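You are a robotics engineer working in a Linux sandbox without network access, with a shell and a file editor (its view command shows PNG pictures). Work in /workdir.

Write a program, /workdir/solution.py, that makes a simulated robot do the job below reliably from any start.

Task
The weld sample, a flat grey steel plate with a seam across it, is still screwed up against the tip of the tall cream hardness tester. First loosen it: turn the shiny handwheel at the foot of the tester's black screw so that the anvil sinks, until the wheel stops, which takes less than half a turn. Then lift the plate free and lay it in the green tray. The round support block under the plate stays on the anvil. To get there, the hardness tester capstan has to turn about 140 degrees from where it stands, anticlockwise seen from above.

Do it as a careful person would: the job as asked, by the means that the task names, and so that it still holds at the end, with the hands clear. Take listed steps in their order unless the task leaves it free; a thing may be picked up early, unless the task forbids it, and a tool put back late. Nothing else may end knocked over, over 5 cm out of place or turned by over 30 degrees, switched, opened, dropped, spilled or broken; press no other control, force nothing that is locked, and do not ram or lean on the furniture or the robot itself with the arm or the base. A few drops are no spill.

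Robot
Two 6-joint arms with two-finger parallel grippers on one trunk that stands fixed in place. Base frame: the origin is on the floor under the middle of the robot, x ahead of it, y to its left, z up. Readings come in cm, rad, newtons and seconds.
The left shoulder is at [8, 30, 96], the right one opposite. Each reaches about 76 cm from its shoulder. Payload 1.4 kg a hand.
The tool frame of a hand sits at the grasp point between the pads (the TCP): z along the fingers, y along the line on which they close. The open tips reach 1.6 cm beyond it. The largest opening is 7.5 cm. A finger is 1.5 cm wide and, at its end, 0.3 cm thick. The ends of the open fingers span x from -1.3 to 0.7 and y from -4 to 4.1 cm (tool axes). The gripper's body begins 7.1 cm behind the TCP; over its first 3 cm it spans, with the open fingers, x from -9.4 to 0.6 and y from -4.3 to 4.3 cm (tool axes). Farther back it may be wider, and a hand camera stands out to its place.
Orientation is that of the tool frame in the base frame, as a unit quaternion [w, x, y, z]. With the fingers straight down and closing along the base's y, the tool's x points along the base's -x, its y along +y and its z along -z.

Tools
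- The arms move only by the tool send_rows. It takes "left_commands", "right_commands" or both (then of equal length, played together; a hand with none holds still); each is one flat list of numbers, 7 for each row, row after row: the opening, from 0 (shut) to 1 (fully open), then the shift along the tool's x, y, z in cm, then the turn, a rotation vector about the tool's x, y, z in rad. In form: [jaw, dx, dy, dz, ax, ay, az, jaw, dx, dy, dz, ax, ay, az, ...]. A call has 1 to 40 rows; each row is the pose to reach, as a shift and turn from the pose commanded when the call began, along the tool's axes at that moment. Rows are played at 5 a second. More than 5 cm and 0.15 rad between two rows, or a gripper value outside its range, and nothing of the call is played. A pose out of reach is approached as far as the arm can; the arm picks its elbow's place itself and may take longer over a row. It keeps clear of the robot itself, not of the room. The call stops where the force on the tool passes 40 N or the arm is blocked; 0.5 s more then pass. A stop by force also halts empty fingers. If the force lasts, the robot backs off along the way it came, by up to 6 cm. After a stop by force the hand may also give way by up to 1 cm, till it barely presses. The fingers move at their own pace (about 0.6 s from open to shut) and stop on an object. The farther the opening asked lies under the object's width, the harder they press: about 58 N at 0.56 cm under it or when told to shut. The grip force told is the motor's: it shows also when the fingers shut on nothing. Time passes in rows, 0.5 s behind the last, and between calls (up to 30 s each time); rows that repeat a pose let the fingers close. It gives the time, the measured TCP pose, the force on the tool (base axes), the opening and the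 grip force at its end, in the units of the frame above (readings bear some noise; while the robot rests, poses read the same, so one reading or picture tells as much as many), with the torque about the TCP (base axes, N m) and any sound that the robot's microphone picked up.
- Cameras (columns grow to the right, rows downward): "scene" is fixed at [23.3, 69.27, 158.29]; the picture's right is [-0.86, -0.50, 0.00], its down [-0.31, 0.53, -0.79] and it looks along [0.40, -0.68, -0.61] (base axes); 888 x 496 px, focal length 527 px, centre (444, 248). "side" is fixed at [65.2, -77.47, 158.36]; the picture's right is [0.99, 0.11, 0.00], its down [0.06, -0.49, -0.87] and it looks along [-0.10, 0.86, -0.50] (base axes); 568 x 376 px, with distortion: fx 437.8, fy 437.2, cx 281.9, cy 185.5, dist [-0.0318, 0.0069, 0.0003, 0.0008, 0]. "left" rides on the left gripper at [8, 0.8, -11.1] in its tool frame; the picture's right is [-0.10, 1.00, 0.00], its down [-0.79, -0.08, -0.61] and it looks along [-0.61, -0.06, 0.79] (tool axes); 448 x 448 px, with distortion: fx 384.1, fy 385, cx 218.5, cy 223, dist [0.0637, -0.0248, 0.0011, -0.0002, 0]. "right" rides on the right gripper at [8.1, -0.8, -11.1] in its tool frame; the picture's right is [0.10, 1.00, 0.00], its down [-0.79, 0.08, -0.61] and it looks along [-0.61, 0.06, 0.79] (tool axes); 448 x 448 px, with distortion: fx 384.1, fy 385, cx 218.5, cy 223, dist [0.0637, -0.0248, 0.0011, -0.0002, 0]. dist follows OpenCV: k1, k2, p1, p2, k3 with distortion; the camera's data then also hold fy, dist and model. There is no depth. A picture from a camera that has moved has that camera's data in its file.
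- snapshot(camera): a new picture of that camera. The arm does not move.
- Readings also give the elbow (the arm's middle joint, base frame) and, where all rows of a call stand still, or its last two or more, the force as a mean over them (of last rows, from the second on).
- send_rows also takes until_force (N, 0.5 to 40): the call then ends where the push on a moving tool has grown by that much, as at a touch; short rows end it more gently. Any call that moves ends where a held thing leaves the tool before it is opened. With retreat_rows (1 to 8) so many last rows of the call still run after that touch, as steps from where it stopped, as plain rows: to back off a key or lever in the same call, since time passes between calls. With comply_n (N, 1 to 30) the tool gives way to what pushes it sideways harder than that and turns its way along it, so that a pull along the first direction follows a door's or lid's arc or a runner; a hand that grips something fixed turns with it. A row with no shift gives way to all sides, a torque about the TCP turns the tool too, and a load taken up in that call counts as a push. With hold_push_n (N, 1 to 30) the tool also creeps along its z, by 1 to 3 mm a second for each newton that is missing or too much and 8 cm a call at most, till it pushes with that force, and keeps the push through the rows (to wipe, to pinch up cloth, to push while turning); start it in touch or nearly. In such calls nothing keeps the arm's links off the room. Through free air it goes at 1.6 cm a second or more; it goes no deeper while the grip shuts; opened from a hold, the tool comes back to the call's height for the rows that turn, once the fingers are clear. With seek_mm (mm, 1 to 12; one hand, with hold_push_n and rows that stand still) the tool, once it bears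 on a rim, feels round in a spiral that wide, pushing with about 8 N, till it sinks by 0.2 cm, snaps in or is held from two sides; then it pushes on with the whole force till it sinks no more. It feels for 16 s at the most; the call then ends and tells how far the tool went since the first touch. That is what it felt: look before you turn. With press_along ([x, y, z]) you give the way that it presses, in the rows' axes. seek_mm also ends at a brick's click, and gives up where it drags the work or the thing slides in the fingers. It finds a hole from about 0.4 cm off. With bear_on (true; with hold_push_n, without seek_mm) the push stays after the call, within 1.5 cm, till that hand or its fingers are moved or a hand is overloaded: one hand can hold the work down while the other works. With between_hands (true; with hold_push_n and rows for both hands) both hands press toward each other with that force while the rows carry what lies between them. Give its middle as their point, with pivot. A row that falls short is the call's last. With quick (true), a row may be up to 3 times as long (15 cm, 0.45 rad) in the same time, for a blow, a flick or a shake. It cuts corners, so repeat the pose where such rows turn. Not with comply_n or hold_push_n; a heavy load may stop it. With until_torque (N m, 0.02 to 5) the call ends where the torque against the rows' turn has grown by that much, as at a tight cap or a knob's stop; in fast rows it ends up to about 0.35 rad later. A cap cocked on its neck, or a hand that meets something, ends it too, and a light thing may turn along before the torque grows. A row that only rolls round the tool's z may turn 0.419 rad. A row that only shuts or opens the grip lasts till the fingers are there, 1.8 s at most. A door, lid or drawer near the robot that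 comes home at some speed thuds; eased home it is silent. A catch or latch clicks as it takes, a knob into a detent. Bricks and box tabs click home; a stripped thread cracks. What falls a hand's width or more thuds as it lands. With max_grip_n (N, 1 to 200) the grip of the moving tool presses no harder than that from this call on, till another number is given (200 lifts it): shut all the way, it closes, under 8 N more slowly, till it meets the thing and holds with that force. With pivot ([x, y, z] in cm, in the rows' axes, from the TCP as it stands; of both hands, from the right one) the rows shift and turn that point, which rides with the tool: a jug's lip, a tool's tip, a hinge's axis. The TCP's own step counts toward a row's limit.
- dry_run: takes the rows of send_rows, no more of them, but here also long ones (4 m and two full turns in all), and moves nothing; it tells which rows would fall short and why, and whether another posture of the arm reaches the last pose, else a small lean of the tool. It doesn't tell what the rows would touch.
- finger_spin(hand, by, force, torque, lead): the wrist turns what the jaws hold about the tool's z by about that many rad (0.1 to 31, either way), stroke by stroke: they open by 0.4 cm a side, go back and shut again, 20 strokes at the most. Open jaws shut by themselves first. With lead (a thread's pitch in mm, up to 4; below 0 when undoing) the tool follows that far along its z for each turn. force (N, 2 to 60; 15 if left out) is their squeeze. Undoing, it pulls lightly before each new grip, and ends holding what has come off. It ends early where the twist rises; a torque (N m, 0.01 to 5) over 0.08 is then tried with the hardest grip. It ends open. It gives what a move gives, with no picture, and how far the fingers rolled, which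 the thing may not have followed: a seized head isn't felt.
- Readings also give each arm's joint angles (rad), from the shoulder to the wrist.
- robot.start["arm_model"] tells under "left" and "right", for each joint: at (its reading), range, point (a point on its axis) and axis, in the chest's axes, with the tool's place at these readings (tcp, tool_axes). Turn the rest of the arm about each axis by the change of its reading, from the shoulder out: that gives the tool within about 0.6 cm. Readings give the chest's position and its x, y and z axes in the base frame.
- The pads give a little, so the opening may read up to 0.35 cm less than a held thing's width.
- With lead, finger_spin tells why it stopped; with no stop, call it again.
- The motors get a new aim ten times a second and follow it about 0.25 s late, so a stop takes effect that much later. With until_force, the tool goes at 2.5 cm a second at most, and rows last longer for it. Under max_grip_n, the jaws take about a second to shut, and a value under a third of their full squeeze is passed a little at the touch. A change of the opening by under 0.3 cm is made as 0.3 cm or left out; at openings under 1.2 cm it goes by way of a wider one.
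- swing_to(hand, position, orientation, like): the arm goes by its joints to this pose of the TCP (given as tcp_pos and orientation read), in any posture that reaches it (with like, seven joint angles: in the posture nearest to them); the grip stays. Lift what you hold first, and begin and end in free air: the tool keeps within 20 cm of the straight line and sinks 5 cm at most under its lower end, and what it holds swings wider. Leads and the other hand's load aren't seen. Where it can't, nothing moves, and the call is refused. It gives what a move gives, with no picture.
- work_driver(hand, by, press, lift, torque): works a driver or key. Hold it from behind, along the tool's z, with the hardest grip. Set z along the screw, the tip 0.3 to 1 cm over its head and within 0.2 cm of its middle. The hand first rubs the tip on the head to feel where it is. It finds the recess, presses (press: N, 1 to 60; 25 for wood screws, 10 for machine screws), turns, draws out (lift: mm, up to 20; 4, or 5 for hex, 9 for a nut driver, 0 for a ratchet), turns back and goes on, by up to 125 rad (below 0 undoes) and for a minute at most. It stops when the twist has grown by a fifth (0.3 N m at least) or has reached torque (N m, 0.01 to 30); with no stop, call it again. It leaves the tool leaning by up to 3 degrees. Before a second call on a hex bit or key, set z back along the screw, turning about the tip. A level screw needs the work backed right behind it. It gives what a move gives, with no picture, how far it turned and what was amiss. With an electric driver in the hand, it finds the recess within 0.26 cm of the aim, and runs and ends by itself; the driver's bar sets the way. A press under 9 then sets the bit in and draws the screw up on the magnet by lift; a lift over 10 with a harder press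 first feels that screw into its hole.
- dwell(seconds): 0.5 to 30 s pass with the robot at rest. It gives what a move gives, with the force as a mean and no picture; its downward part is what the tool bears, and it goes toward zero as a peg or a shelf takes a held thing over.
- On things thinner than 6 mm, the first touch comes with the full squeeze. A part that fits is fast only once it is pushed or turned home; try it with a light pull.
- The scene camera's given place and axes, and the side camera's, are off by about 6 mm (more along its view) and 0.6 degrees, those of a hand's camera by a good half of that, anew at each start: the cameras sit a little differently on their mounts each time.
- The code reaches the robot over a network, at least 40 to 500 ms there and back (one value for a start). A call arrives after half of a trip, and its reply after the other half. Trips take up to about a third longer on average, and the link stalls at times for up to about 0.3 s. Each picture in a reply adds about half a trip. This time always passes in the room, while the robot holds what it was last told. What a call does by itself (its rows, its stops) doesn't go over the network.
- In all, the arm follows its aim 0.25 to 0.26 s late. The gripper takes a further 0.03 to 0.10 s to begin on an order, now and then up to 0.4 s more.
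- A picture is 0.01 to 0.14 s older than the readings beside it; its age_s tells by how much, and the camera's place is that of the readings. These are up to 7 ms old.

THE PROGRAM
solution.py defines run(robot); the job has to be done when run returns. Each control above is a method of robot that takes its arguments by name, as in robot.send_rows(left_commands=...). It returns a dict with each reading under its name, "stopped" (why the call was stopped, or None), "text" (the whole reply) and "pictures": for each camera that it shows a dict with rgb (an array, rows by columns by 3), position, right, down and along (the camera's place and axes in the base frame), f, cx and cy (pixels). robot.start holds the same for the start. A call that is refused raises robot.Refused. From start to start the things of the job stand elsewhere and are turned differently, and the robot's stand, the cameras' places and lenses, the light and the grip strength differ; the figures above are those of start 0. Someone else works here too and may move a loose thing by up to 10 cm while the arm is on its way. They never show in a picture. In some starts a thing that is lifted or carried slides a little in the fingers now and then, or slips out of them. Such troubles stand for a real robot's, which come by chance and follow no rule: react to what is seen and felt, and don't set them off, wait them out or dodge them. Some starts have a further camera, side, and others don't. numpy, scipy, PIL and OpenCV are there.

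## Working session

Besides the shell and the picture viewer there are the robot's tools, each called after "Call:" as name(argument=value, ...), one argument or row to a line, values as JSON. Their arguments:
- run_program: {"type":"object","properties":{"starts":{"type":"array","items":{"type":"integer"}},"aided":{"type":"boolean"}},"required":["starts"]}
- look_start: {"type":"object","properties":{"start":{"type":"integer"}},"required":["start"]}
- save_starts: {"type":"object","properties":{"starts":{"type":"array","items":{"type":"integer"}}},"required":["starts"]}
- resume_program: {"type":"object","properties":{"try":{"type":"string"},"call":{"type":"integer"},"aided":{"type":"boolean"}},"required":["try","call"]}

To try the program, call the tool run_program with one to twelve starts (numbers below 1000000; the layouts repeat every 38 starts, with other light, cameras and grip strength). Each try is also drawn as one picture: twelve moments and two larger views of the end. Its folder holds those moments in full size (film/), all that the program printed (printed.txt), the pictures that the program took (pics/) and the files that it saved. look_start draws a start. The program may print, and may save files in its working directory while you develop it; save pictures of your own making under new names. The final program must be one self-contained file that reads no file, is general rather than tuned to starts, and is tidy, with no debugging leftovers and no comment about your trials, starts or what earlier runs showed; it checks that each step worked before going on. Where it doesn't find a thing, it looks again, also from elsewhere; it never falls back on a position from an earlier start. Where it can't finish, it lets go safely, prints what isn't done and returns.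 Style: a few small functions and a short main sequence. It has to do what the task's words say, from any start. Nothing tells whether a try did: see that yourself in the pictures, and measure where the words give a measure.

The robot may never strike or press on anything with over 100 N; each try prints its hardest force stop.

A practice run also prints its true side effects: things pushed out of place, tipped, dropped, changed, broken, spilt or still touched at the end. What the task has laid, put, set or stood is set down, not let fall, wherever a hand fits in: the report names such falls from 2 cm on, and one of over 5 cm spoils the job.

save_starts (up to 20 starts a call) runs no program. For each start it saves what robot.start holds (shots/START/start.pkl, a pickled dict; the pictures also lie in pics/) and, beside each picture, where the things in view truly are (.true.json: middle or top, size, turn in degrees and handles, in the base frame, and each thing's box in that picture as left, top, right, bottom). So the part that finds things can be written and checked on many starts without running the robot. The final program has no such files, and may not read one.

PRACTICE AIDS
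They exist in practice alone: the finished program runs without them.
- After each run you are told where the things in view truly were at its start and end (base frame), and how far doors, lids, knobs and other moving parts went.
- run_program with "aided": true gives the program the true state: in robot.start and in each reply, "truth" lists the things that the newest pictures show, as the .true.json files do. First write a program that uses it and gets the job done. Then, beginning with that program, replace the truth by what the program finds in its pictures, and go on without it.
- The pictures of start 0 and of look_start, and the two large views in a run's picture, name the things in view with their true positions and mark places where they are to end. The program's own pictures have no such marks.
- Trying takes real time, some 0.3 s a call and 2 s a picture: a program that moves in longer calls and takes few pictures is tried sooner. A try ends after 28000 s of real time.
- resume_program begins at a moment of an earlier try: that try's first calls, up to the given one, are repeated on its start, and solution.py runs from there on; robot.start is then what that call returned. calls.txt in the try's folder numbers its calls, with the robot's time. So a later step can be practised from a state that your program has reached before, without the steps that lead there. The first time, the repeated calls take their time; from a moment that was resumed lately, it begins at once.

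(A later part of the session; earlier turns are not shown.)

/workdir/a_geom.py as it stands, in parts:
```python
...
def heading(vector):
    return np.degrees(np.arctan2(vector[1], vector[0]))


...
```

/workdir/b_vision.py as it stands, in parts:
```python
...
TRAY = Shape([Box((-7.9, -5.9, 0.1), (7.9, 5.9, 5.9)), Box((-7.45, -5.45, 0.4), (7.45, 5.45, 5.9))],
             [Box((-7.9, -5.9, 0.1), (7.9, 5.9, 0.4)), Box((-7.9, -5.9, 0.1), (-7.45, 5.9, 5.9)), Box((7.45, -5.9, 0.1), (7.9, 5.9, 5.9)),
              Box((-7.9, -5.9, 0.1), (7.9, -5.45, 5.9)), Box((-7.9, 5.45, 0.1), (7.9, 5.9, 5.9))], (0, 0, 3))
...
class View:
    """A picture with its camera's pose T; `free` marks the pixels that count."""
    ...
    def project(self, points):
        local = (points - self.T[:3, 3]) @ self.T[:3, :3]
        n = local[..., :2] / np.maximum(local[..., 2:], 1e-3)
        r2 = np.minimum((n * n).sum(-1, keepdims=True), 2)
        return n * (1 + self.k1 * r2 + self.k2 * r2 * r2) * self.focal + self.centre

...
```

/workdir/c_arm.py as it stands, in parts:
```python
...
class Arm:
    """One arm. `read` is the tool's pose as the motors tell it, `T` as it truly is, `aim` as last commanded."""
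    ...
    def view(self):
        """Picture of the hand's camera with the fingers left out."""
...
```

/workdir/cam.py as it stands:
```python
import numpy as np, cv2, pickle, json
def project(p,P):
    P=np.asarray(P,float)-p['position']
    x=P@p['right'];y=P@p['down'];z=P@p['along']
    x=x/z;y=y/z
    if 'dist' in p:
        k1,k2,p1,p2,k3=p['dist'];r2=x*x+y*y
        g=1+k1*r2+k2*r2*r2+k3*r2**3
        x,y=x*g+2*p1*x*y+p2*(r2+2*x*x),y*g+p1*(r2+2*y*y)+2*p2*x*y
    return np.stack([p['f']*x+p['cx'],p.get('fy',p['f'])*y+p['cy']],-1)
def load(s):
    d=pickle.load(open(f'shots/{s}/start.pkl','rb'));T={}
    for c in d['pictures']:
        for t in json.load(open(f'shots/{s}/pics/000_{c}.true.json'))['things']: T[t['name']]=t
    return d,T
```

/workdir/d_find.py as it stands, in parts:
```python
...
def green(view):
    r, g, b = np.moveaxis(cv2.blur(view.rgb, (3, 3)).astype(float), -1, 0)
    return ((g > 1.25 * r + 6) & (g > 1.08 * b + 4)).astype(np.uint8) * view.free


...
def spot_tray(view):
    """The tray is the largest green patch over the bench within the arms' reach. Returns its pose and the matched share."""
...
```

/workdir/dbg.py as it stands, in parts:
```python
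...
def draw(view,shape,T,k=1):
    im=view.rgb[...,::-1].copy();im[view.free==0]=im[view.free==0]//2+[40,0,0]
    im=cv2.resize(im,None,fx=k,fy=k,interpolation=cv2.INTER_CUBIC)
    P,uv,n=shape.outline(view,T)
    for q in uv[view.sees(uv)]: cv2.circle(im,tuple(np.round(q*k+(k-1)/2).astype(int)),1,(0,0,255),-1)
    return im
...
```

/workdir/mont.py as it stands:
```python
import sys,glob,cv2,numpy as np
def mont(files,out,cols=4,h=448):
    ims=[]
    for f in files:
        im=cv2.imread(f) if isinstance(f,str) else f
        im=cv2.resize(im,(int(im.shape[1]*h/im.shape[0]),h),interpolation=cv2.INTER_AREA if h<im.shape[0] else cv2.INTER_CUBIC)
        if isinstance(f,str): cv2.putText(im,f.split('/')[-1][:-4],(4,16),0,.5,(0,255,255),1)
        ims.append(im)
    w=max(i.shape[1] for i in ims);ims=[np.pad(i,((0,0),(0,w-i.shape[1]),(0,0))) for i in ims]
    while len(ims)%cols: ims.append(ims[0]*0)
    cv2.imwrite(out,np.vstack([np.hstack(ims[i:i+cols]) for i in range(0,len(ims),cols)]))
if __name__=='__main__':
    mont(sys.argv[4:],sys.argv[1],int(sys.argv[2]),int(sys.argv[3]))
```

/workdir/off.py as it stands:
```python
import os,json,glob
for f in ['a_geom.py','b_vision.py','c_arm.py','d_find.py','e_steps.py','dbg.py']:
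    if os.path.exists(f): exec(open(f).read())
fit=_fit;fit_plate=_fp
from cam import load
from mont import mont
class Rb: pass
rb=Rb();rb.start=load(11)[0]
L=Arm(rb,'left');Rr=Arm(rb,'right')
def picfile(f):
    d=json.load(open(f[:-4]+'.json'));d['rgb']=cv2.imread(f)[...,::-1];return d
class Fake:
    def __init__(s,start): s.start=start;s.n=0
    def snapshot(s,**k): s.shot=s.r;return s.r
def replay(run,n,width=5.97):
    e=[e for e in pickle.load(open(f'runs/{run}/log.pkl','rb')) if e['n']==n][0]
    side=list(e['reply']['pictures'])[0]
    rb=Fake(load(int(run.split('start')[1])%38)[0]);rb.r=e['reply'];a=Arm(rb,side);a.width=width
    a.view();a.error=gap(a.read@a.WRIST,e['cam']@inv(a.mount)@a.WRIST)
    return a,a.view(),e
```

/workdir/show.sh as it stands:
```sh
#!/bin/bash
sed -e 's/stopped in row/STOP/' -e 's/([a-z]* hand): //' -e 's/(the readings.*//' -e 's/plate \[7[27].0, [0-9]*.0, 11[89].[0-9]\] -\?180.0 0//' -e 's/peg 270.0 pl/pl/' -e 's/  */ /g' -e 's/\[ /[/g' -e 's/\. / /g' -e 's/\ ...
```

```bash
cd /workdir && ./show.sh 024_start0 150 | sed -n '/^FOUND tray/,/^#116/p' | grep -vE "^#[0-9]+ [lr][0-9]+ .*sl [0-9.-]+ $" | head -50; R=runs/024_start0; ls $R/*.png $R/film | tr '\n' ' ' | sed 's/runs.024_start0.//g'
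```

```text
FOUND tray [53.6 -10.3] 62 truth peg 270.0 tray [59.8, -6.0] -23.0
PLAN 29 left 60 [57.8 21.4] 1
#40 fit 0.62 [-0.3 -2.1 1.8] [-3.8 -0.8 -2.4]
#43 fit 0.66 [0.4 -0.3 -0.1] [-0.1 -1.3 -0.6]
#50 grip 0 5.97 58.2 
#52 l2 [57.6 21.4 88.5] [1 7 -1] e [0.6 -0.1 2.1] lag 3.0 F [-0 -1 2] w 5.97 sl 2.06 load -1.7
 truth plate [57.5, 21.0, 88.6] 177.0 19 tray [59.8, -6.0] -23.0
#54 grip 7.5 7.47 0.0 
 spot tray 0.37 [61.4 -6.4] -24
FOUND tray [53.4 -10.3] 62 truth plate [57.3, 21.0, 86.8] 177.0 0 tray [59.8, -6.0] -23.0
PLAN 29 left 60 [58.4 21.4] 1
#67 fit 0.89 [-0.4 -0 0.1] [-0.7 -1.9 1.5]
#69 fit 0.88 [0 -0.2 -0 ] [-0 -0.5 0.1]
#73 grip 0 5.98 58.2 
#74 l35 [57.7 -2.9 99.4] [-91 34 41] e [0.3 -0.2 1.2] lag 5.5 F [3 -0 -6] w 5.98 sl 0.41 load 7.3
#75 match 0.93 [0.8 -2.9] 15.6 truth plate [57.6, -3.4, 98.0] 52.0 39 tray [59.8, -6.0] -23.0
sight False [-1.6 0.2 -0.4] [-1.9 1.4 -3.6]
#76 l4 [57.6 -3 99.2] [-91 34 41] e [0.2 -0.2 1 ] lag 5.8 F [-3 1 -8] w 5.98 sl 0.27 load 7.1
#77 match 0.87 [0 0] 0.0 truth plate [59.0, -3.5, 98.1] 56.0 38 tray [59.8, -6.0] -23.0
sight True [0.6 0.4 0.4] [-1 0.3 0.8]
#78 l26 [55.4 -11.5 95.4] [-80 38 47] e [1.7 -1.7 7.6] lag 9.2 F [4 -2 14] w 5.98 sl 0.53 load -5.3
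#79 l20 [58 -2.6 99 ] [-91 34 41] e [0.6 0.2 0.8] lag 6.0 F [4 -2 -5] w 5.98 sl 0.28 load 8.4
#80 match 0.91 [4.5 -2.8] 13.5 truth plate [58.7, -3.8, 97.5] 55.0 37 tray [61.3, -7.4] -21.0
sight False [-3.9 -3.2 -0.3] [-2.3 2 -4 ]
#81 l6 [57.4 -2.4 98.8] [-90 34 41] e [-0 0.4 0.6] lag 6.9 F [4 -3 -8] w 5.98 sl 0.04 load 7.9
#82 match 0.86 [-2.7 0 ] -0.9 truth plate [61.6, 0.0, 98.1] 60.0 39 tray [61.3, -7.4] -21.0
sight False [1.2 3.1 0.3] [-1.4 -0.6 2.1]
#83 l6 [56.5 -2.5 98.7] [-90 33 42] e [-0.9 0.3 0.5] lag 5.3 F [-7 5 -9] w 5.98 sl 0.17 load 6.8
#84 match 0.79 [-2.1 0.3] -5.4 truth plate [59.4, -2.8, 95.7] 58.0 34 tray [61.3, -7.4] -21.0
sight True [0.4 1.8 -0.4] [-0.4 0.5 0.4]
#85 l27 [55.7 -11.4 94.8] [-74 30 47] e [2 -1.7 7 ] lag 7.5 F [-6 3 5] w 5.98 sl 0.57 load -5.8
#87 l17 [57.2 21.9 86 ] [2 63 1] e [-0.7 0.5 -1.3] lag 0.9 F [4 -2 -2] w 5.98 sl 0.97 load 2.3
 truth plate [58.5, 21.1, 87.2] -177.0 7 tray [62.7, -9.0] -17.0
#89 grip 0 6.0 5.6 
#90 l1 [56.4 22.1 86.4] [2 65 1] e [-0.7 0.2 -0.6] lag 2.5 F [-6 2 -6] w 6.0 sl 0.94 load 4.0
#91 l1 [56.6 21.9 86.6] [2 64 1] e [-0.6 0 -0.4] lag 3.1 F [-8 2 -6] w 6.0 sl 0.94 load 5.9
#92 l1 [56.6 22.1 86.6] [2 64 1] e [-0.5 0.2 -0.3] lag 2.9 F [4 -2 -3] w 6.0 sl 0.93 load 6.4
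#93 l1 [56.7 21.9 86.7] [2 64 1] e [-0.4 0 -0.3] lag 3.3 F [13 -4 -2] w 6.0 sl 0.94 load 6.4
#94 l1 [57.1 22 86.8] [2 63 1] e [-0.1 0.1 -0.2] lag 3.9 F [-8 2 -9] w 6.02 sl 0.94 load 6.6
#95 l1 [59 21.5 90.1] [1 56 -2] e [1.9 -0.4 3.1] lag 0.0 F [-1 1 -0] w 3.21 sl 0.92 STOP 1 (left): the held thing left the tool; the commanded pose is
 truth plate [58.5, 21.3, 86.8] -177.0 0 tray [62.7, -9.0] -17.0
#97 grip 6.35 6.33 0.0 
#99 grip 7.5 7.5 0.1 
#101 match 0.83 [4.7 -2.4] 9.0 truth plate [58.5, 21.3, 86.8] -177.0 0 tray [62.7, -9.0] -17.0
 spot plate 108 0.32 [53.9 15.1] 3
 spot plate 106 0.24 [70.8 11 ] 29
 spot plate 104 0.14 [75.5 2.6] 30
FOUND tray [64.3 -9.5] -18 truth plate [58.5, 21.3, 86.8] -177.0 0 tray [62.7, -9.0] -17.0
PLAN 22 left 45 [59.5 22.4] 8
#120 fit 0.89 [-0.3 -0.7 0.4] [-1.8 -2.8 0.1]
film.png fit005.png fit007.png fit009.png fit014.png fit016.png fit018.png fit021.png fit028.png fit030.png fit040.png fit043.png fit067.png fit069.png fit075.png fit077.png fit080.png fit082.png fit084.png fit101.png fit120.png fit123.png fit130.png fit132.png fit134.png fit151.png sight075.png sight077.png sight080.png sight082.png sight084.png sight130.png sight132.png sight134.png spot104.png spot106.png spot108.png spot113.png spot115.png  film: 00_0s.png 01_22s.png 02_42s.png 03_59s.png 04_83s.png 05_101s.png 06_127s.png 07_166s.png 08_189s.png 09_257s.png 10_294s.png 11_318s.png 
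```

```bash
cd /workdir && ls runs/024_start0/pics | grep png | tr '\n' ' '; cat > t31.py <<'EOF'
exec(open('off.py').read())
import sys
ims=[]
for f in sys.argv[1:]:
    v=View(picfile(f));side=f[:-4].split('_')[-1]
    if side in('left','right'):
        rb=Fake(load(0)[0]);rb.r=dict(pictures={side:picfile(f)});v=Arm(rb,side).view()
    T,s=spot_tray(v)
    if T is None: continue
    print(f[-13:],'%.2f'%s,T[:2,3],round(heading(T[:,0])))
    im=draw(v,TRAY,T,2);im[cv2.resize(green(v),None,fx=2,fy=2)>0,2]+=60
    if side=='scene':
        c=(v.project(T[:3,3])*2).astype(int);im=cv2.resize(im[max(0,c[1]-130):c[1]+110,c[0]-120:c[0]+120],(896,896))
    ims.append(cv2.resize(im,(450,450),interpolation=cv2.INTER_AREA))
ims+=[ims[0]*0]*(-len(ims)%4)
cv2.imwrite('m.png',np.vstack([np.hstack(ims[i:i+4]) for i in range(0,len(ims),4)]))
EOF
python t31.py $(ls runs/024_start0/pics/*.png | grep -E "/(03[1-9]|10[4-9]|11[0-7])_")
```

```text
000_left.png 000_right.png 000_scene.png 000_side.png 001_scene.png 006_left.png 008_left.png 011_left.png 018_left.png 020_left.png 023_left.png 026_left.png 035_left.png 037_left.png 039_scene.png 041_right.png 043_right.png 046_right.png 050_left.png 053_left.png 066_scene.png 071_scene.png 073_right.png 075_right.png 078_right.png 083_left.png 085_left.png 093_left.png 095_left.png 099_left.png 102_left.png 104_left.png 110_scene.png 119_scene.png 124_left.png 128_right.png 130_right.png 132_right.png 136_left.png 138_left.png 140_left.png 142_scene.png 145_left.png 148_left.png 156_left.png 159_left.png 161_left.png 163_scene.png 170_scene.png 173_scene.png 178_left.png 181_scene.png /104_left.png 0.21 [62.  -7.1] 61
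110_scene.png 0.27 [64.3 -9.5] -18
```

```bash
cd /workdir && python t31.py $(ls runs/024_start0/pics/*.png | grep -E "/(001|039|041|043|046|128|130|132|142)_")
```

```text
001_scene.png 0.77 [61.3 -6.5] -23
041_right.png 0.33 [ 53.  -12.9] 59
043_right.png 0.49 [ 52.2 -12.1] 68
046_right.png 0.49 [ 53.6 -10.3] 62
128_right.png 0.43 [ 55.3 -14.5] -30
130_right.png 0.48 [ 54.5 -15. ] 73
132_right.png 0.42 [ 56.2 -13.4] 76
142_scene.png 0.52 [64.3 -9.5] -18
```

View /workdir/m.png

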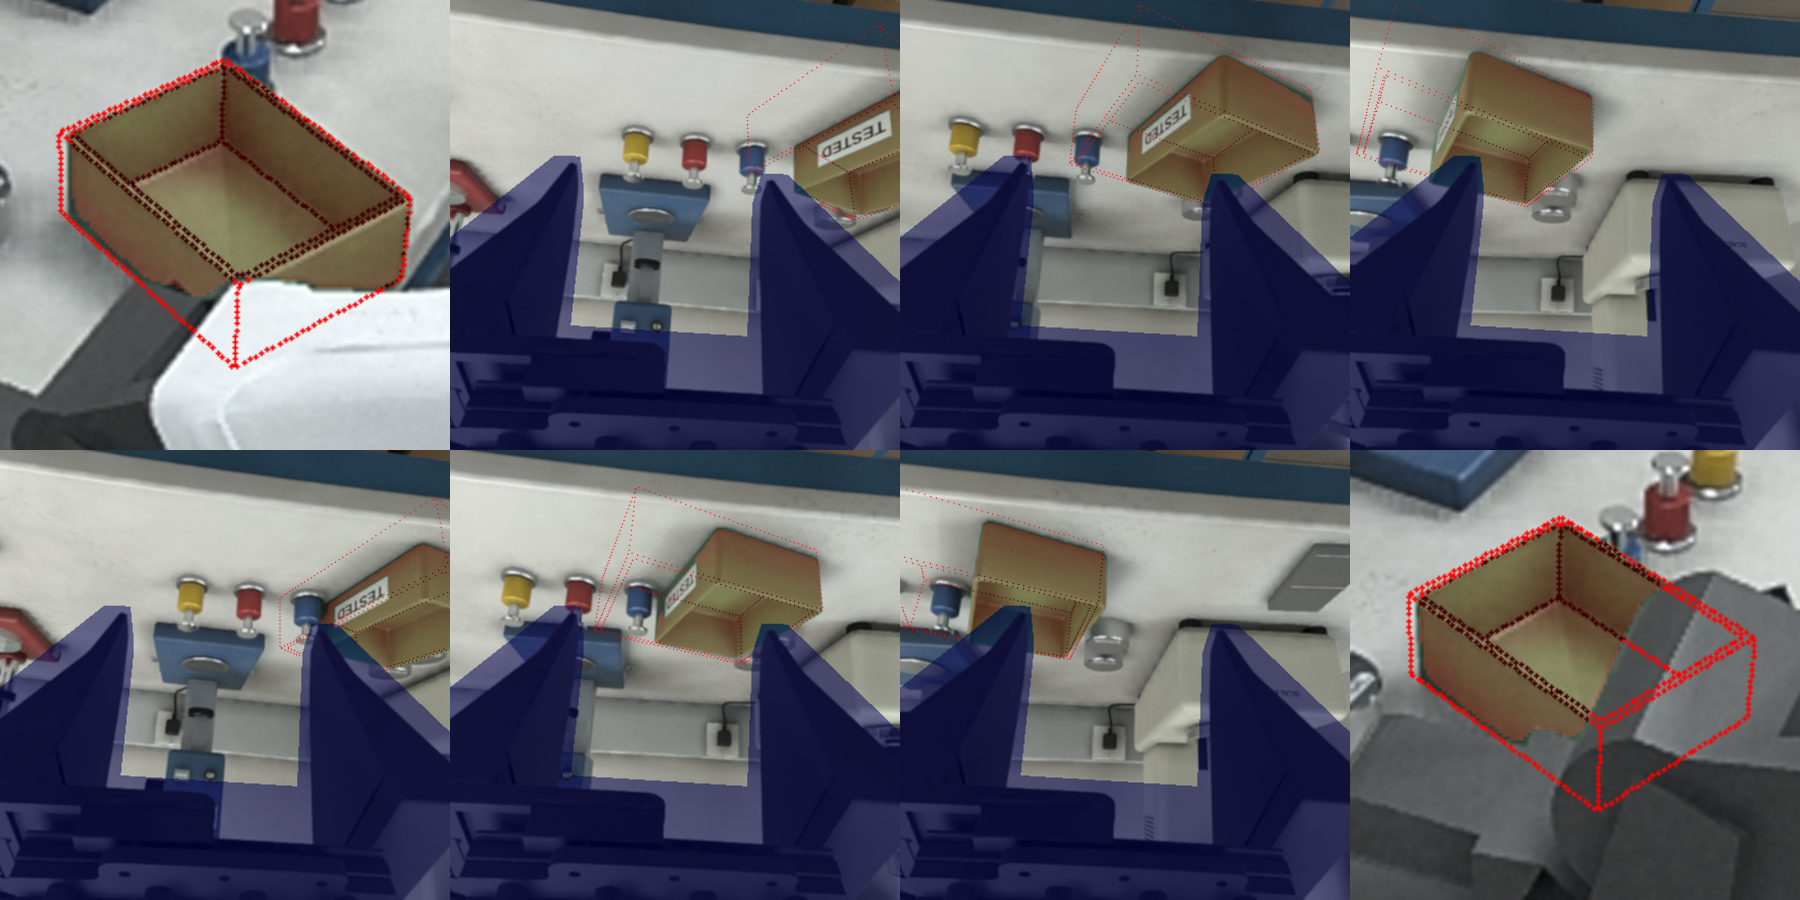

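```bash
cd /workdir && ls && cat build.sh && wc -l a_geom.py b_vision.py c_arm.py d_find.py e_steps.py && cat a_geom.py b_vision.py
```

```text
a_geom.py
b_vision.py
brief.sh
build.sh
c_arm.py
cam.py
d_find.py
d_find_v2.py
dbg.py
ds.py
e1.py
e2.py
e3.py
e4.py
e5.py
e6.py
e7.py
e_steps.py
e_steps_v1.py
e_steps_v2.py
e_steps_v3.py
exp_open.py
fit1.pkl
fit2.pkl
kin.py
lib.py
lib2.py
m.png
mk.sh
model.txt
mont.py
noside.py
o1.txt
o2.txt
off.py
pics
ref.pkl
runs
shots
show.sh
solution.py
start0
summ.py
t1.py
t10.py
t11.py
t12.py
t13.py
t14.py
t15.py
t16.py
t17.py
t18.py
t19.py
t2.py
t20.py
t21.py
t22.py
t23.py
t24.py
t25.py
t26.py
t27.py
t28.py
t29.py
t3.py
t30.py
t31.py
t4.py
t5.py
t6.py
t7.py
t8.py
t9.py
v
vis.py
x1.py
#!/bin/bash
cat a_geom.py b_vision.py c_arm.py $(ls d_find.py e_steps.py 2>/dev/null) "$@" > solution.py
   85 a_geom.py
  220 b_vision.py
  158 c_arm.py
  156 d_find.py
  333 e_steps.py
  952 total
"""Loosen the hardness tester's handwheel, take out the weld sample and lay it in the green tray.

The left hand turns the wheel by its peg and draws the plate out with level fingers, which alone reach that far.
Level fingers do not fit into the tray, so the plate is set down on the bench and taken again from above.
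The joints are soft and have play: before each touch the hand's camera measures where the hand truly is.
Lengths are in cm, poses are 4x4 matrices in the base frame; yaw, pitch, roll and peg angles are in degrees.
"""
from collections import namedtuple
from copy import copy
from itertools import chain, product

import cv2
import numpy as np
from numpy.linalg import inv, norm
from scipy.spatial.transform import Rotation

BENCH = 86.0            # height of the bench top
TURN = 140              # turn of the wheel down to its stop
SINK = 0.39             # the anvil sinks by this much over that turn
PEG_RADIUS = 5.5        # distance of the wheel's peg from the screw's axis
PLATE_WEIGHT = 8.1      # N
PLATE_WIDTH = 6.0
FULL_OPENING = 7.5


class Unfinished(Exception):
    """A step did not work and cannot be made up for."""


# ---------------------------------------------------------------- poses

def rotation(vector):
    return cv2.Rodrigues(np.asarray(vector, float))[0]


def rotvec(R):
    return Rotation.from_matrix(R).as_rotvec()


def pose(p=(0, 0, 0), R=np.eye(3)):
    T = np.eye(4)
    T[:3, :3], T[:3, 3] = R, p
    return T


def shift(x=0, y=0, z=0):
    return pose((x, y, z))


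def flat(x, y, z, yaw=0):
    return pose((x, y, z), rotation([0, 0, np.radians(yaw)]))


def tool(p, yaw, pitch, roll=0):
    """Hand at p whose fingers point along yaw, pitch below the horizon."""
    return pose(p, Rotation.from_euler('ZYZ', [yaw, pitch + 90, roll], degrees=True).as_matrix())


def heading(vector):
    return np.degrees(np.arctan2(vector[1], vector[0]))


def at(T, points):
    return np.asarray(points, float) @ T[:3, :3].T + T[:3, 3]


def gap(A, B):
    """Shift and rotation vector that lead from A to B."""
    return np.r_[B[:3, 3] - A[:3, 3], rotvec(B[:3, :3] @ A[:3, :3].T)]


def moved(T, step):
    return pose(T[:3, 3] + step[:3], rotation(step[3:]) @ T[:3, :3])


def turned_about(point, R):
    return pose(point - R @ point, R)


def line(A, B, step=2.5, turn=0.1):
    g = gap(A, B)
    n = int(max(norm(g[:3]) / step, norm(g[3:]) / turn)) + 1
    return [moved(A, g * k / n) for k in range(1, n + 1)]


# ---------------------------------------------------------------- shapes of the things

def segment(a, b):
    """Points along a straight edge, each with the edge's direction."""
    a, b = np.array(a, float), np.array(b, float)
    n = max(2, int(norm(b - a) / 0.4))
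    return np.c_[a + np.outer((np.arange(n) + 0.5) / n, b - a), np.tile((b - a) / norm(b - a), (n, 1))]


class Box:
    def __init__(self, low, high):
        self.low, self.high = np.array(low, float), np.array(high, float)
        self.corners = np.array(list(product(*zip(low, high))), float)
        self.all_edges = np.vstack([segment(a, b) for a, b in product(self.corners, self.corners)
                                    if (a < b).sum() == 1 and (a <= b).all()])

    def edges(self, eye):
        return self.all_edges

    def hides(self, points, eye):
        rays = points - eye + 1e-9
        a, b = (self.low + 0.03 - eye) / rays, (self.high - 0.03 - eye) / rays
        return np.maximum(np.minimum(a, b).max(1), 0) < np.minimum(np.maximum(a, b).min(1), 1)


class Cylinder:
    def __init__(self, radius, bottom, top, axis=(0, 0), rims=True):
        self.radius, self.bottom, self.top, self.axis, self.rims = radius, bottom, top, np.array(axis, float), rims

    def edges(self, eye):
        to_eye = eye[:2] - self.axis
        a = np.radians(heading(to_eye)) + np.arccos(min(1, self.radius / norm(to_eye))) * np.array([-1, 1])
        found = [segment([*p, self.bottom], [*p, self.top]) for p in self.axis + self.radius * np.c_[np.cos(a), np.sin(a)]]
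        a = np.linspace(0, 2 * np.pi, int(14 * self.radius), endpoint=False)
        ring = self.axis + self.radius * np.c_[np.cos(a), np.sin(a)]
        found += [np.c_[ring, z + 0 * a, -np.sin(a), np.cos(a), 0 * a] for z in (self.bottom, self.top) if self.rims]
        return np.vstack(found)

    def hides(self, points, eye):
        rays, e = points - eye + 1e-9, eye[:2] - self.axis
        A, B = (rays[:, :2] ** 2).sum(1), rays[:, :2] @ e
        root = np.sqrt(np.maximum(B * B - A * (e @ e - (self.radius - 0.03) ** 2), 0))
        a, b = (self.bottom + 0.03 - eye[2]) / rays[:, 2], (self.top - 0.03 - eye[2]) / rays[:, 2]
        enter, leave = np.maximum((-B - root) / A, np.minimum(a, b)), np.minimum((-B + root) / A, np.maximum(a, b))
        return np.maximum(enter, 0) < np.minimum(leave, 1)


class Shape:
    """Parts whose edges are looked for, and solids that hide those edges."""

    def __init__(self, parts, solids, middle):
        self.parts, self.solids, self.middle = parts, solids, middle

    def outline(self, view, T):
        """Visible edge points of the shape at T: in its own frame, in the picture, and the edges' normals there."""
        eye = at(inv(T), view.T[:3, 3])
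        edges = np.vstack([part.edges(eye) for part in self.parts])
        for solid in self.solids:
            edges = edges[~solid.hides(edges[:, :3], eye)]
        pixels = view.project(at(T, edges[:, :3]))
        along = view.project(at(T, edges[:, :3] + 0.01 * edges[:, 3:])) - pixels
        return edges[:, :3], pixels, along[:, ::-1] * [-1, 1] / (norm(along, axis=1, keepdims=True) + 1e-9)


def peg_at(angle, z=0):
    return at(flat(0, 0, z, angle), [PEG_RADIUS, 0, 0])


def peg_shape(angle, bottom=100.8):
    return Cylinder(0.65, bottom, 105.05, peg_at(angle)[:2])


def tester_shape(sink=0.0, angle=None):
    """Wheel, screw, anvil, block, plate and tip, about the screw's axis; heights count from the floor."""
    parts = [Cylinder(7.5, 99, 100.8), Cylinder(1.65, 101.8, 113.4 - sink, rims=False),
             Cylinder(4, 113.4 - sink, 115.4 - sink), Cylinder(3.2, 115.4 - sink, 118.4 - sink),
             Box((-7.7, -3, 118.4 - sink), (3.3, 3, 120 - sink)),
             Cylinder(0.53, 120.8, 123.5, rims=False), Cylinder(2, 123.5, 127.1)]
    parts += [] if angle is None else [peg_shape(angle)]
    return Shape(parts, parts + [Box((-10.2, -10.5, BENCH), (30, 10.5, 98.4)), Box((-6, -8, 127.2), (30, 8, 160))], (0, 0, 112))


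SLAB = Box((-5.5, -3, 0), (5.5, 3, 1.6))
PLATE = Shape([SLAB], [SLAB], (0, 0, 0.8))
TRAY = Shape([Box((-7.9, -5.9, 0.1), (7.9, 5.9, 5.9)), Box((-7.45, -5.45, 0.4), (7.45, 5.45, 5.9))],
             [Box((-7.9, -5.9, 0.1), (7.9, 5.9, 0.4)), Box((-7.9, -5.9, 0.1), (-7.45, 5.9, 5.9)), Box((7.45, -5.9, 0.1), (7.9, 5.9, 5.9)),
              Box((-7.9, -5.9, 0.1), (7.9, -5.45, 5.9)), Box((-7.9, 5.45, 0.1), (7.9, 5.9, 5.9))], (0, 0, 3))


# ---------------------------------------------------------------- pictures

class View:
    """A picture with its camera's pose T; `free` marks the pixels that count."""

    def __init__(self, picture):
        self.rgb = np.ascontiguousarray(picture['rgb'])
        self.height, self.width = self.rgb.shape[:2]
        self.T = camera_pose(picture)
        self.focal = np.array([picture['f'], picture.get('fy', picture['f'])])
        self.centre = np.array([picture['cx'], picture['cy']]) - 0.5
        self.k1, self.k2 = picture.get('dist', (0, 0))[:2]
        smooth = cv2.GaussianBlur(np.sqrt(self.rgb.astype(np.float32)), (0, 0), 0.9)
        self.slopes = cv2.Sobel(smooth, -1, 1, 0) / 8, cv2.Sobel(smooth, -1, 0, 1) / 8
        self.free = np.ones((self.height, self.width), np.uint8)

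    def project(self, points):
        local = (points - self.T[:3, 3]) @ self.T[:3, :3]
        n = local[..., :2] / np.maximum(local[..., 2:], 1e-3)
        r2 = np.minimum((n * n).sum(-1, keepdims=True), 2)
        return n * (1 + self.k1 * r2 + self.k2 * r2 * r2) * self.focal + self.centre

    def ray(self, pixel):
        return self.T[:3, :3] @ np.r_[(pixel - self.centre) / self.focal, 1]

    def on_level(self, pixel, z):
        ray = self.ray(pixel)
        return self.T[:3, 3] + ray * (z - self.T[2, 3]) / ray[2]

    def silhouette(self, points):
        mask = np.zeros_like(self.free)
        cv2.fillConvexPoly(mask, cv2.convexHull(np.clip(self.project(points), -3000, 3000).round().astype(np.int32)), 1)
        return mask

    def blank(self, points, margin=8):
        self.free[cv2.dilate(self.silhouette(points), np.ones((2 * margin + 1,) * 2, np.uint8)) > 0] = 0

    def only(self, mask):
        view = copy(self)
        view.free = self.free * mask
        return view

    def sees(self, pixels):
        u, v = np.moveaxis(np.clip(pixels, 0, [self.width - 1, self.height - 1]).round().astype(int), -1, 0)
        return (u > 1) & (v > 1) & (u < self.width - 2) & (v < self.height - 2) & (self.free[v, u] > 0)

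    def across(self, pixels, normals, offsets):
        """Strength of the edges that run the right way, at offsets along each pixel's normal."""
        spots = (pixels[:, None] + offsets[:, None] * normals[:, None]).astype(np.float32)
        gx, gy = (cv2.remap(slope, spots, None, cv2.INTER_LINEAR) for slope in self.slopes)
        nx, ny = normals[:, None, :1], normals[:, None, 1:]
        return np.maximum(norm(gx * nx + gy * ny, axis=-1) - norm(gy * nx - gx * ny, axis=-1), 0) * self.sees(spots)

    def edge_maps(self, reach):
        """For twelve directions, how much more of an edge each pixel is than its surroundings; padded for slide()."""
        gx, gy = self.slopes
        maps = []
        for a in np.arange(12) * np.pi / 12:
            c, s = np.cos(a), np.sin(a)
            edge = norm(c * gx + s * gy, axis=-1) - 2 * norm(c * gy - s * gx, axis=-1)
            edge = np.clip(edge / 0.35, 0, 1).astype(np.float32) * self.free
            edge = cv2.GaussianBlur(cv2.dilate(edge, np.ones((3, 3), np.uint8)), (0, 0), 1.5)
            maps.append(np.pad(edge - cv2.blur(edge, (25, 25)), 2 * reach))
        return maps


def camera_pose(picture):
    axes = np.c_[picture['right'], picture['down'], picture['along']]
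    return pose(picture['position'], Rotation.from_matrix(axes).as_matrix())


def slide(maps, pixels, normals, reach):
    """Best score of an outline moved by up to `reach` pixels each way, and that move."""
    size = 2 * reach + 1
    scores = np.zeros((size, size), np.float32)
    directions = np.round(np.arctan2(normals[:, 1], normals[:, 0]) / np.pi * 12).astype(int) % 12
    for (u, v), k in zip(pixels.round().astype(int) + reach, directions):
        if 0 <= u <= maps[k].shape[1] - size and 0 <= v <= maps[k].shape[0] - size:
            scores += maps[k][v:v + size, u:u + size]
    return scores.max(), np.array(np.unravel_index(scores.argmax(), scores.shape))[::-1] - reach


def refine(view, shape, T, prior, spread):
    """Pull the shape's outline onto the picture's edges. Returns the pose, the points that match, and their share."""
    stiffness = np.diag(1 / np.square(spread))
    for reach in (10, 8, 6, 4, 3, 3, 2, 2):
        points, pixels, normals = shape.outline(view, T)
        seen = view.sees(pixels)
        points, pixels, normals = points[seen], pixels[seen], normals[seen]
        if len(points) < 15:
            return T, 0, 0
        offsets = np.arange(-reach, reach + 0.1, 0.5)
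        edge = view.across(pixels, normals, offsets)
        before, here, after = edge[:, :-2], edge[:, 1:-1], edge[:, 2:]
        peaks = here * ((here >= after) & (here > before))
        best = np.arange(len(points)), (np.minimum(peaks, 0.6) * np.exp(-(offsets[1:-1] / reach) ** 2)).argmax(1)
        trust = np.clip(peaks[best] / 0.25, 0, 1) ** 2
        bend = np.minimum(before - 2 * here + after, -1e-6)
        miss = offsets[1:-1][best[1]] + np.clip(0.25 * (before - after) / bend, -0.5, 0.5)[best]
        middle = shift(*shape.middle)

        def nudged(step):
            return moved(T @ middle, step) @ inv(middle)

        J = np.stack([((view.project(at(nudged(d), points)) - pixels) * normals).sum(1) / 1e-4 for d in np.eye(6) * 1e-4], 1)
        step = np.zeros(6)
        for _ in range(4):
            w = 0.3 * trust / (1 + ((miss - J @ step) / (0.25 * reach)) ** 2) ** 2
            step = np.linalg.solve(J.T @ (J * w[:, None]) + stiffness, J.T @ (w * miss) + stiffness @ gap(T @ middle, prior @ middle))
        T = nudged(step)
    matched = (trust * (np.abs(miss - J @ step) < 1)).sum()
    return T, matched, matched / len(points)


def fit(view, shape, guesses, reach=80):
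    """Pose of a shape in a hand camera's picture, which may be some cm and degrees off. Returns it and the matched share."""
    maps, eye, trials = view.edge_maps(reach), view.T[:3, 3], []
    for guess, spin, scale in product(guesses, (-0.1, -0.05, 0, 0.05, 0.1), (0.9, 0.95, 1, 1.05, 1.1)):
        sight = at(guess, shape.middle) - eye
        T = pose(sight * (scale - 1)) @ turned_about(eye, rotation(spin * sight / norm(sight))) @ guess
        _, pixels, normals = shape.outline(view, T)
        score, move = slide(maps, pixels, normals, reach)
        if score > 0 and view.sees(pixels + move).any():
            spot = pixels[view.sees(pixels + move)].mean(0)
            a, b = view.ray(spot), view.ray(spot + move)
            trials.append((score, turned_about(eye, rotation(np.cross(a, b) / norm(a) / norm(b))) @ T, guess))
    trials = [(guesses[0], guesses[0])] + [trial[1:] for trial in sorted(trials, key=lambda trial: -trial[0])[:4]]
    T, _, share = max((refine(view, shape, T, guess, [3, 3, 3, 0.06, 0.06, 0.08]) for T, guess in trials), key=lambda r: r[1])
    return T, share
```

```bash
cd /workdir && cat c_arm.py d_find.py
```

```text
# ---------------------------------------------------------------- arms

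class Arm:
    """One arm. `read` is the tool's pose as the motors tell it, `T` as it truly is, `aim` as last commanded."""

    JOINTS = [0, 1, 3, 4, 5, 6]
    STIFFNESS = np.array([80, 80, 80, 10, 10, 10])                      # N m / rad
    FRICTION = np.array([0.007, 0.012, 0.012, 0.008, 0.008, 0.008])     # rad by which a joint trails
    WRIST = shift(-4.4, 0, -24)                                         # most of the play lies here

    def __init__(self, robot, side):
        self.robot, self.side, start = robot, side, robot.start
        model = start['arm_model'][side]
        self.zero, self.limits, self.points, axes = (np.array(model[k])[self.JOINTS] for k in ('at', 'range', 'point', 'axis'))
        self.axes = axes / norm(axes, axis=1, keepdims=True)
        self.chest = pose(start['chest position'], np.array(start['chest axes']).T)
        self.tcp = pose(model['tcp'], Rotation.from_matrix(np.array(model['tool_axes']).T).as_matrix())
        self.shoulder = at(self.chest, self.points[1])
        self.take(start)
        self.aim = self.home = self.read
        self.mount = inv(self.read) @ camera_pose(start['pictures'][side])
        self.opening, self.error, self.aim_known = FULL_OPENING, np.zeros(6), True

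    def take(self, reply):
        orientation = Rotation.from_quat(np.roll(reply[self.side + '_orientation'], -1))
        self.read = pose(reply[self.side + '_tcp_pos'], orientation.as_matrix())
        self.width = reply[self.side + '_width']
        self.joints = np.array(reply[self.side + '_joint angles'])[self.JOINTS]

    @property
    def T(self):
        return moved(self.read @ self.WRIST, self.error) @ inv(self.WRIST)

    def forward(self, joints):
        """Tool pose and Jacobian."""
        T, axes, points = self.chest, [], []
        for axis, point, turn in zip(self.axes, self.points, joints - self.zero):
            axes.append(T[:3, :3] @ axis)
            points.append(at(T, point))
            T = T @ turned_about(point, rotation(axis * turn))
        T = T @ self.tcp
        return T, np.c_[np.cross(axes, T[:3, 3] - points), axes].T

    def inverse(self, T, joints):
        """Joint angles for a pose as read, and how far they miss it."""
        weights = np.array([1, 1, 1, 20, 20, 20])
        for _ in range(30):
            reached, J = self.forward(joints)
            miss, J = gap(reached, T) * weights, J * weights[:, None]
            if norm(miss) < 0.02:
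                break
            step = np.linalg.solve(J.T @ J + np.eye(6), J.T @ miss)
            joints = np.clip(joints + step * min(1, 0.5 / np.abs(step).max()), *self.limits.T)
        return joints, norm(miss)

    def as_read(self, T):
        return moved(T @ self.WRIST, -self.error) @ inv(self.WRIST)

    def sag(self, joints, load):
        """By how much the joints give way to a load (N) in the hand."""
        return self.forward(joints)[1][2] * load / 100 / self.STIFFNESS

    def margin(self, T, load=0.0):
        """How far the joints stay from their limits and the elbow from its full stretch (rad); below 0 is out of reach."""
        joints, miss = self.inverse(self.as_read(T), self.zero)
        joints = joints + self.sag(joints, load)
        return min(joints[2] - 0.65, *(joints - self.limits[:, 0]), *(self.limits[:, 1] - joints)) - miss

    def first_easy(self, poses, load=0.0, enough=0.07):
        """The first of the poses that is reached with ease, else the easiest."""
        margins = []
        for T in poses:
            margins.append(self.margin(T, load))
            if margins[-1] > enough:
                break
        return poses[np.argmax(margins)]

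    def eased(self, T):
        """T with the fingers leaned away from the shoulder as far as it takes to reach it with ease."""
        axis = np.cross(T[:3, 3] - self.shoulder, [0, 0, 1])
        return self.first_easy([moved(T, np.r_[0, 0, 0, axis / norm(axis) * lean]) for lean in np.arange(0, 0.6, 0.05)])

    def play(self, aims, **options):
        """Send poses as rows. Returns why the call was stopped, if it was; the robot then aims at about where it stood."""
        rows = [[self.opening / FULL_OPENING, *gap(np.eye(4), inv(self.aim) @ aim)] for aim in aims]
        reply = self.robot.send_rows(**{self.side + '_commands': np.ravel(rows).tolist()}, **options)
        self.take(reply)
        self.aim = aims[-1]
        if reply['stopped']:
            sunk = self.sag(self.joints, PLATE_WEIGHT * (self.holds_plate() and self.T[2, 3] > BENCH + 4))
            self.aim = moved(self.read, gap(self.forward(self.joints)[0], self.forward(self.joints + sunk)[0]))
            self.aim_known = False
        return reply['stopped']

    def follow(self, poses, load=0.0, trim=0.0, **options):
        """Go through true poses, leading the joints by their friction and by their sag under a load (N).

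        Tells whether the move ran to its end.
        """
        joints, lead, aims = self.inverse(self.read, self.joints)[0], 0, [self.aim]
        for T, weight in zip(poses, np.broadcast_to(load, len(poses))):
            last, joints = joints, self.inverse(self.as_read(T), joints)[0]
            lead = np.clip(lead + 2 * (joints - last), -self.FRICTION, self.FRICTION)
            led = np.clip(joints + lead + self.sag(joints, weight) + trim, *self.limits.T)
            aims += line(aims[-1], self.forward(led)[0], 4.8, 0.145)
        for first in range(1, len(aims), 40):
            if self.play(aims[first:first + 40], **options):
                return False
        if not (self.aim_known or np.any(load)):
            self.aim, self.aim_known = moved(self.aim, gap(self.forward(joints)[0], self.read)), True
        return True

    def go(self, *targets, step=2.5, **options):
        corners = [self.T, *targets]
        return self.follow([T for A, B in zip(corners, targets) for T in line(A, B, step)], **options)

    def leave(self, *targets):
        """Back out from between things, and more slowly if that is stopped."""
        if not any(self.go(*targets, step=step) for step in (1, 0.5, 0.3)):
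            raise Unfinished(f'the {self.side} hand is caught')

    def settle(self, T, step=2.5, load=0.0, tolerance=0.25):
        """Go to T and take out what the joints' friction leaves."""
        self.go(T, step=step, load=load)
        trim = 0
        for _ in range(3):
            if norm(gap(self.T, T)[:3]) < tolerance:
                break
            trim = trim + 0.4 * (self.inverse(self.as_read(T), self.joints)[0] - self.inverse(self.read, self.joints)[0])
            self.follow([T], load, trim)

    def park(self):
        self.error = np.zeros(6)
        self.go(self.eased(shift(-6, np.copysign(6, self.shoulder[1]), 14) @ self.home))

    def grip(self, opening, **options):
        self.opening = opening
        self.play([self.aim], **options)

    def holds_plate(self):
        return self.opening == 0 and abs(self.width - PLATE_WIDTH) < 0.5

    def view(self):
        """Picture of the hand's camera with the fingers left out."""
        view = View(self.robot.snapshot(camera=self.side)['pictures'][self.side])
        self.read = view.T @ inv(self.mount)
        view.T = self.T @ self.mount
        finger = np.array([(0.5, 0, 1.7), (0.5, 0.4, 1.7), (-0.9, 0, 1.7), (0.7, 2.2, -4), (0.7, 2.5, -6.5), (0.7, 0, -6.5),
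                           (-9.4, 0, -6.5)]) + [0, self.width / 2, 0]
        for part in finger, finger * [1, -1, 1], Box((-9, -4.5, -8), (0.7, 4.5, -5.8)).corners:
            view.blank(at(self.T, part))
        return view

    def correct(self, seen, true):
        """A thing that lies at `true` was seen at `seen`: put the difference down to the arm."""
        self.error = gap(self.read @ self.WRIST, true @ inv(seen) @ self.T @ self.WRIST)



# ---------------------------------------------------------------- finding the things

def search(view, shape, guesses, reach=40):
    """Pose of a shape that stands upright at a known height near one of the guesses. Returns it and the matched share."""
    maps, trials = view.edge_maps(reach), []
    for T in guesses:
        middle = at(T, shape.middle)
        score, move = slide(maps, *shape.outline(view, T)[1:], reach)
        if score > 0:
            spot = view.project(middle)
            trials.append((score, pose(view.on_level(spot + move, middle[2]) - view.on_level(spot, middle[2])) @ T))
    trials = [T for _, T in sorted(trials, key=lambda trial: -trial[0])[:4]] or guesses[:1]
    T, _, share = max((refine(view, shape, T, T, [3, 3, 0.1, 0.005, 0.005, 0.1]) for T in trials), key=lambda r: r[1])
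    return T, share


def green(view):
    r, g, b = np.moveaxis(cv2.blur(view.rgb, (3, 3)).astype(float), -1, 0)
    return ((g > 1.25 * r + 6) & (g > 1.08 * b + 4)).astype(np.uint8) * view.free


def grey(view):
    """Pixels without colour that are darker than the bench around them, but not black."""
    rgb = cv2.blur(view.rgb, (3, 3)).astype(np.float32) + 5
    light = rgb.mean(-1)
    bench = cv2.morphologyEx(light, cv2.MORPH_CLOSE, np.ones((121, 121), np.uint8))
    mask = (light < 0.8 * bench) & (light > 0.2 * bench) & (np.ptp(rgb, axis=-1) < 0.25 * light)
    return cv2.morphologyEx(mask.astype(np.uint8), cv2.MORPH_CLOSE, np.ones((5, 5), np.uint8)) * view.free


def bench_edge(view, tester):
    """The bench's front edge is the straight line before the tester where light turns to dark: its strength, yaw and distance."""
    depth, side = np.meshgrid(np.arange(14, 45, 0.2), np.arange(-60, 20.0), indexing='ij')
    light, trials = np.log(view.rgb.astype(np.float32).mean(-1) + 10), []
    for yaw in np.arange(-15, 15.1):
        frame = flat(*tester[:2, 3], BENCH, yaw)
        front_face_seen = at(inv(frame), view.T[:3, 3])[0] < -depth
        pixels = view.project(at(frame, np.dstack([-depth, side, -2.5 * front_face_seen]))).astype(np.float32)
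        strip = cv2.remap(light, pixels, None, cv2.INTER_LINEAR, borderMode=cv2.BORDER_REPLICATE)
        on_top = (strip[:-4] > np.median(strip[:40]) - 0.3) & view.sees(pixels[2:-2])
        drop = (np.tanh((strip[:-4] - strip[4:]) / 0.4) * on_top).mean(1)
        trials.append((drop.max(), yaw, depth[drop.argmax() + 2, 0]))
    return max(trials)


def spot_tray(view):
    """The tray is the largest green patch over the bench within the arms' reach. Returns its pose and the matched share."""
    patch = green(view) * view.silhouette(Box((40, -75, BENCH), (85, 50, BENCH + 6)).corners)
    count, labels, stats, centres = cv2.connectedComponentsWithStats(cv2.dilate(patch, np.ones((9, 9), np.uint8)))
    if count < 2:
        return None, 0
    largest = 1 + stats[1:, cv2.CC_STAT_AREA].argmax()
    x, y, _ = view.on_level(centres[largest], BENCH + 3)
    view = view.only(labels == largest)
    T, _ = search(view, TRAY, [flat(x, y, BENCH, yaw) for yaw in range(-90, 90, 10)])
    inside, patch = view.silhouette(at(T, TRAY.parts[0].corners)), patch * view.free
    return T, (inside * patch).sum() / (inside.sum() + 5 * (patch > inside).sum() + 1)


def match_tray(view, tray):
    """Move the tray over the bench till its silhouette covers the green pixels. Returns its pose and the overlap."""
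    patch = green(view)

    def overlap(T):
        inside = view.silhouette(at(T, TRAY.parts[0].all_edges[::3, :3])) & view.free
        return np.count_nonzero(inside & patch) / (np.count_nonzero(patch) + 0.4 * np.count_nonzero(inside > patch) + 500)

    for step in 3, 1.5, 0.7, 0.7, 0.3:
        moves = np.array(list(product(range(-3, 4), range(-3, 4), [0], (-3, 0, 3)))) * step
        tray = tray @ flat(*max(moves, key=lambda move: overlap(tray @ flat(*move)) - 0.002 * norm(move)))
    return tray, overlap(tray)


def peg_contrast(view, tester, angles):
    """For each angle of the wheel, how much darker the place of the black peg's upper end is than what lies beside and above it."""
    def covered(radius, bottom, top, axis=(0, 0)):
        return view.silhouette(at(tester, Cylinder(radius, bottom, top, axis).edges(np.array([99, 0, 0]))[:, :3])) > 0

    light, contrasts = np.log(view.rgb.astype(np.float32).mean(-1) + 10), np.zeros(len(angles))
    clear = (view.free > 0) & ~covered(1.95, 101, 112)
    for k, angle in enumerate(angles):
        axis = peg_at(angle)[:2]
        end = covered(0.6, 103.3, 105, axis)
        beside = covered(0.95, 103.3, 105, axis) & ~covered(0.7, 101, 106.5, axis)
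        above = covered(0.65, 105, 105.6, axis) & ~covered(0.7, 101, 105.15, axis)
        shades = [light[clear & region] for region in (end, beside, above)]
        if all(map(len, shades)):
            contrasts[k] = ((shades[1].mean() + shades[2].mean()) / 2 - shades[0].mean()) * len(shades[0]) / end.sum()
    return contrasts


def spot_tester(view):
    return search(view, tester_shape(), [flat(x, y, 0) for x in (66, 76, 86) for y in range(-30, 41, 10)])


def best_oblong(view, patch):
    """The place on the bench at which the patch, seen from above, is most like the plate."""
    grid, trials = np.dstack(np.meshgrid(*[np.arange(-65, 65, 0.5)] * 2, 0.8)), []
    for yaw in range(-90, 90, 10):
        points = at(flat(58, 0, BENCH, yaw), grid)
        from_top = cv2.remap(patch.astype(np.float32), view.project(points).astype(np.float32), None, cv2.INTER_LINEAR)
        score = cv2.blur(from_top, (22, 12)) - cv2.blur(from_top, (34, 24))
        trials.append((score.max(), yaw, *points.reshape(-1, 3)[score.argmax(), :2]))
    _, yaw, x, y = max(trials)
    return flat(x, y, BENCH, yaw)


def fit_plate(view, guess, yaws=(0,), reach=80):
    """Pose of the plate within some cm of the guess, and how well it matches the picture's edges and a grey patch."""
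    patch, trials = grey(view), []
    for x, y in product((0, 3, -3), repeat=2):
        T, share = fit(view, PLATE, [guess @ flat(x, y, 0, yaw) for yaw in yaws], reach)
        inside = view.silhouette(at(T, SLAB.corners)) & view.free
        spilt = np.count_nonzero(cv2.dilate(inside, np.ones((21, 21), np.uint8)) & patch > inside)
        trials.append((T, share * np.count_nonzero(inside & patch) / (np.count_nonzero(inside) + 0.4 * spilt + 1)))
        if trials[-1][1] > 0.72:
            break
    return max(trials, key=lambda trial: trial[1])


def spot_plate(view):
    """The plate is the grey oblong on the bench that fits best. Returns its pose and the matched share."""
    untried, trials = grey(view) * view.silhouette(Box((42, -66, BENCH), (76, 60, BENCH + 1.6)).corners), []
    for _ in range(3):
        guess = best_oblong(view, untried)
        untried[view.silhouette(at(guess, SLAB.corners)) > 0] = 0
        T, share = fit_plate(view, guess, (0, -12, 12), 50)
        trials.append((flat(*T[:2, 3], BENCH, heading(T[:, 0])), share * view.sees(PLATE.outline(view, T)[1]).mean()))
    return max(trials, key=lambda trial: trial[1])


def fixed_views(robot):
    for camera in 'scene', 'side':
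        if camera in robot.start['pictures']:
            yield View(robot.snapshot(camera=camera)['pictures'][camera])


def hand_views(arms, pitch=60):
    """Pictures along the bench from over its edge; the hand is parked again before they are used."""
    for arm in arms:
        views = []
        for share_of_the_way in 1.0, 0.6, 0.1:
            arm.go(arm.eased(tool((38, share_of_the_way * arm.home[1, 3], 104), 0, pitch)))
            views.append(arm.view())
        arm.park()
        yield from views[::-1]


def find(name, spot, enough, *views):
    """Look at one picture after another till the thing shows. Returns its pose and that picture."""
    for view in chain(*views):
        T, share = spot(view)
        if share > enough:
            return T, view
    raise Unfinished(f'the {name} was not found')
```

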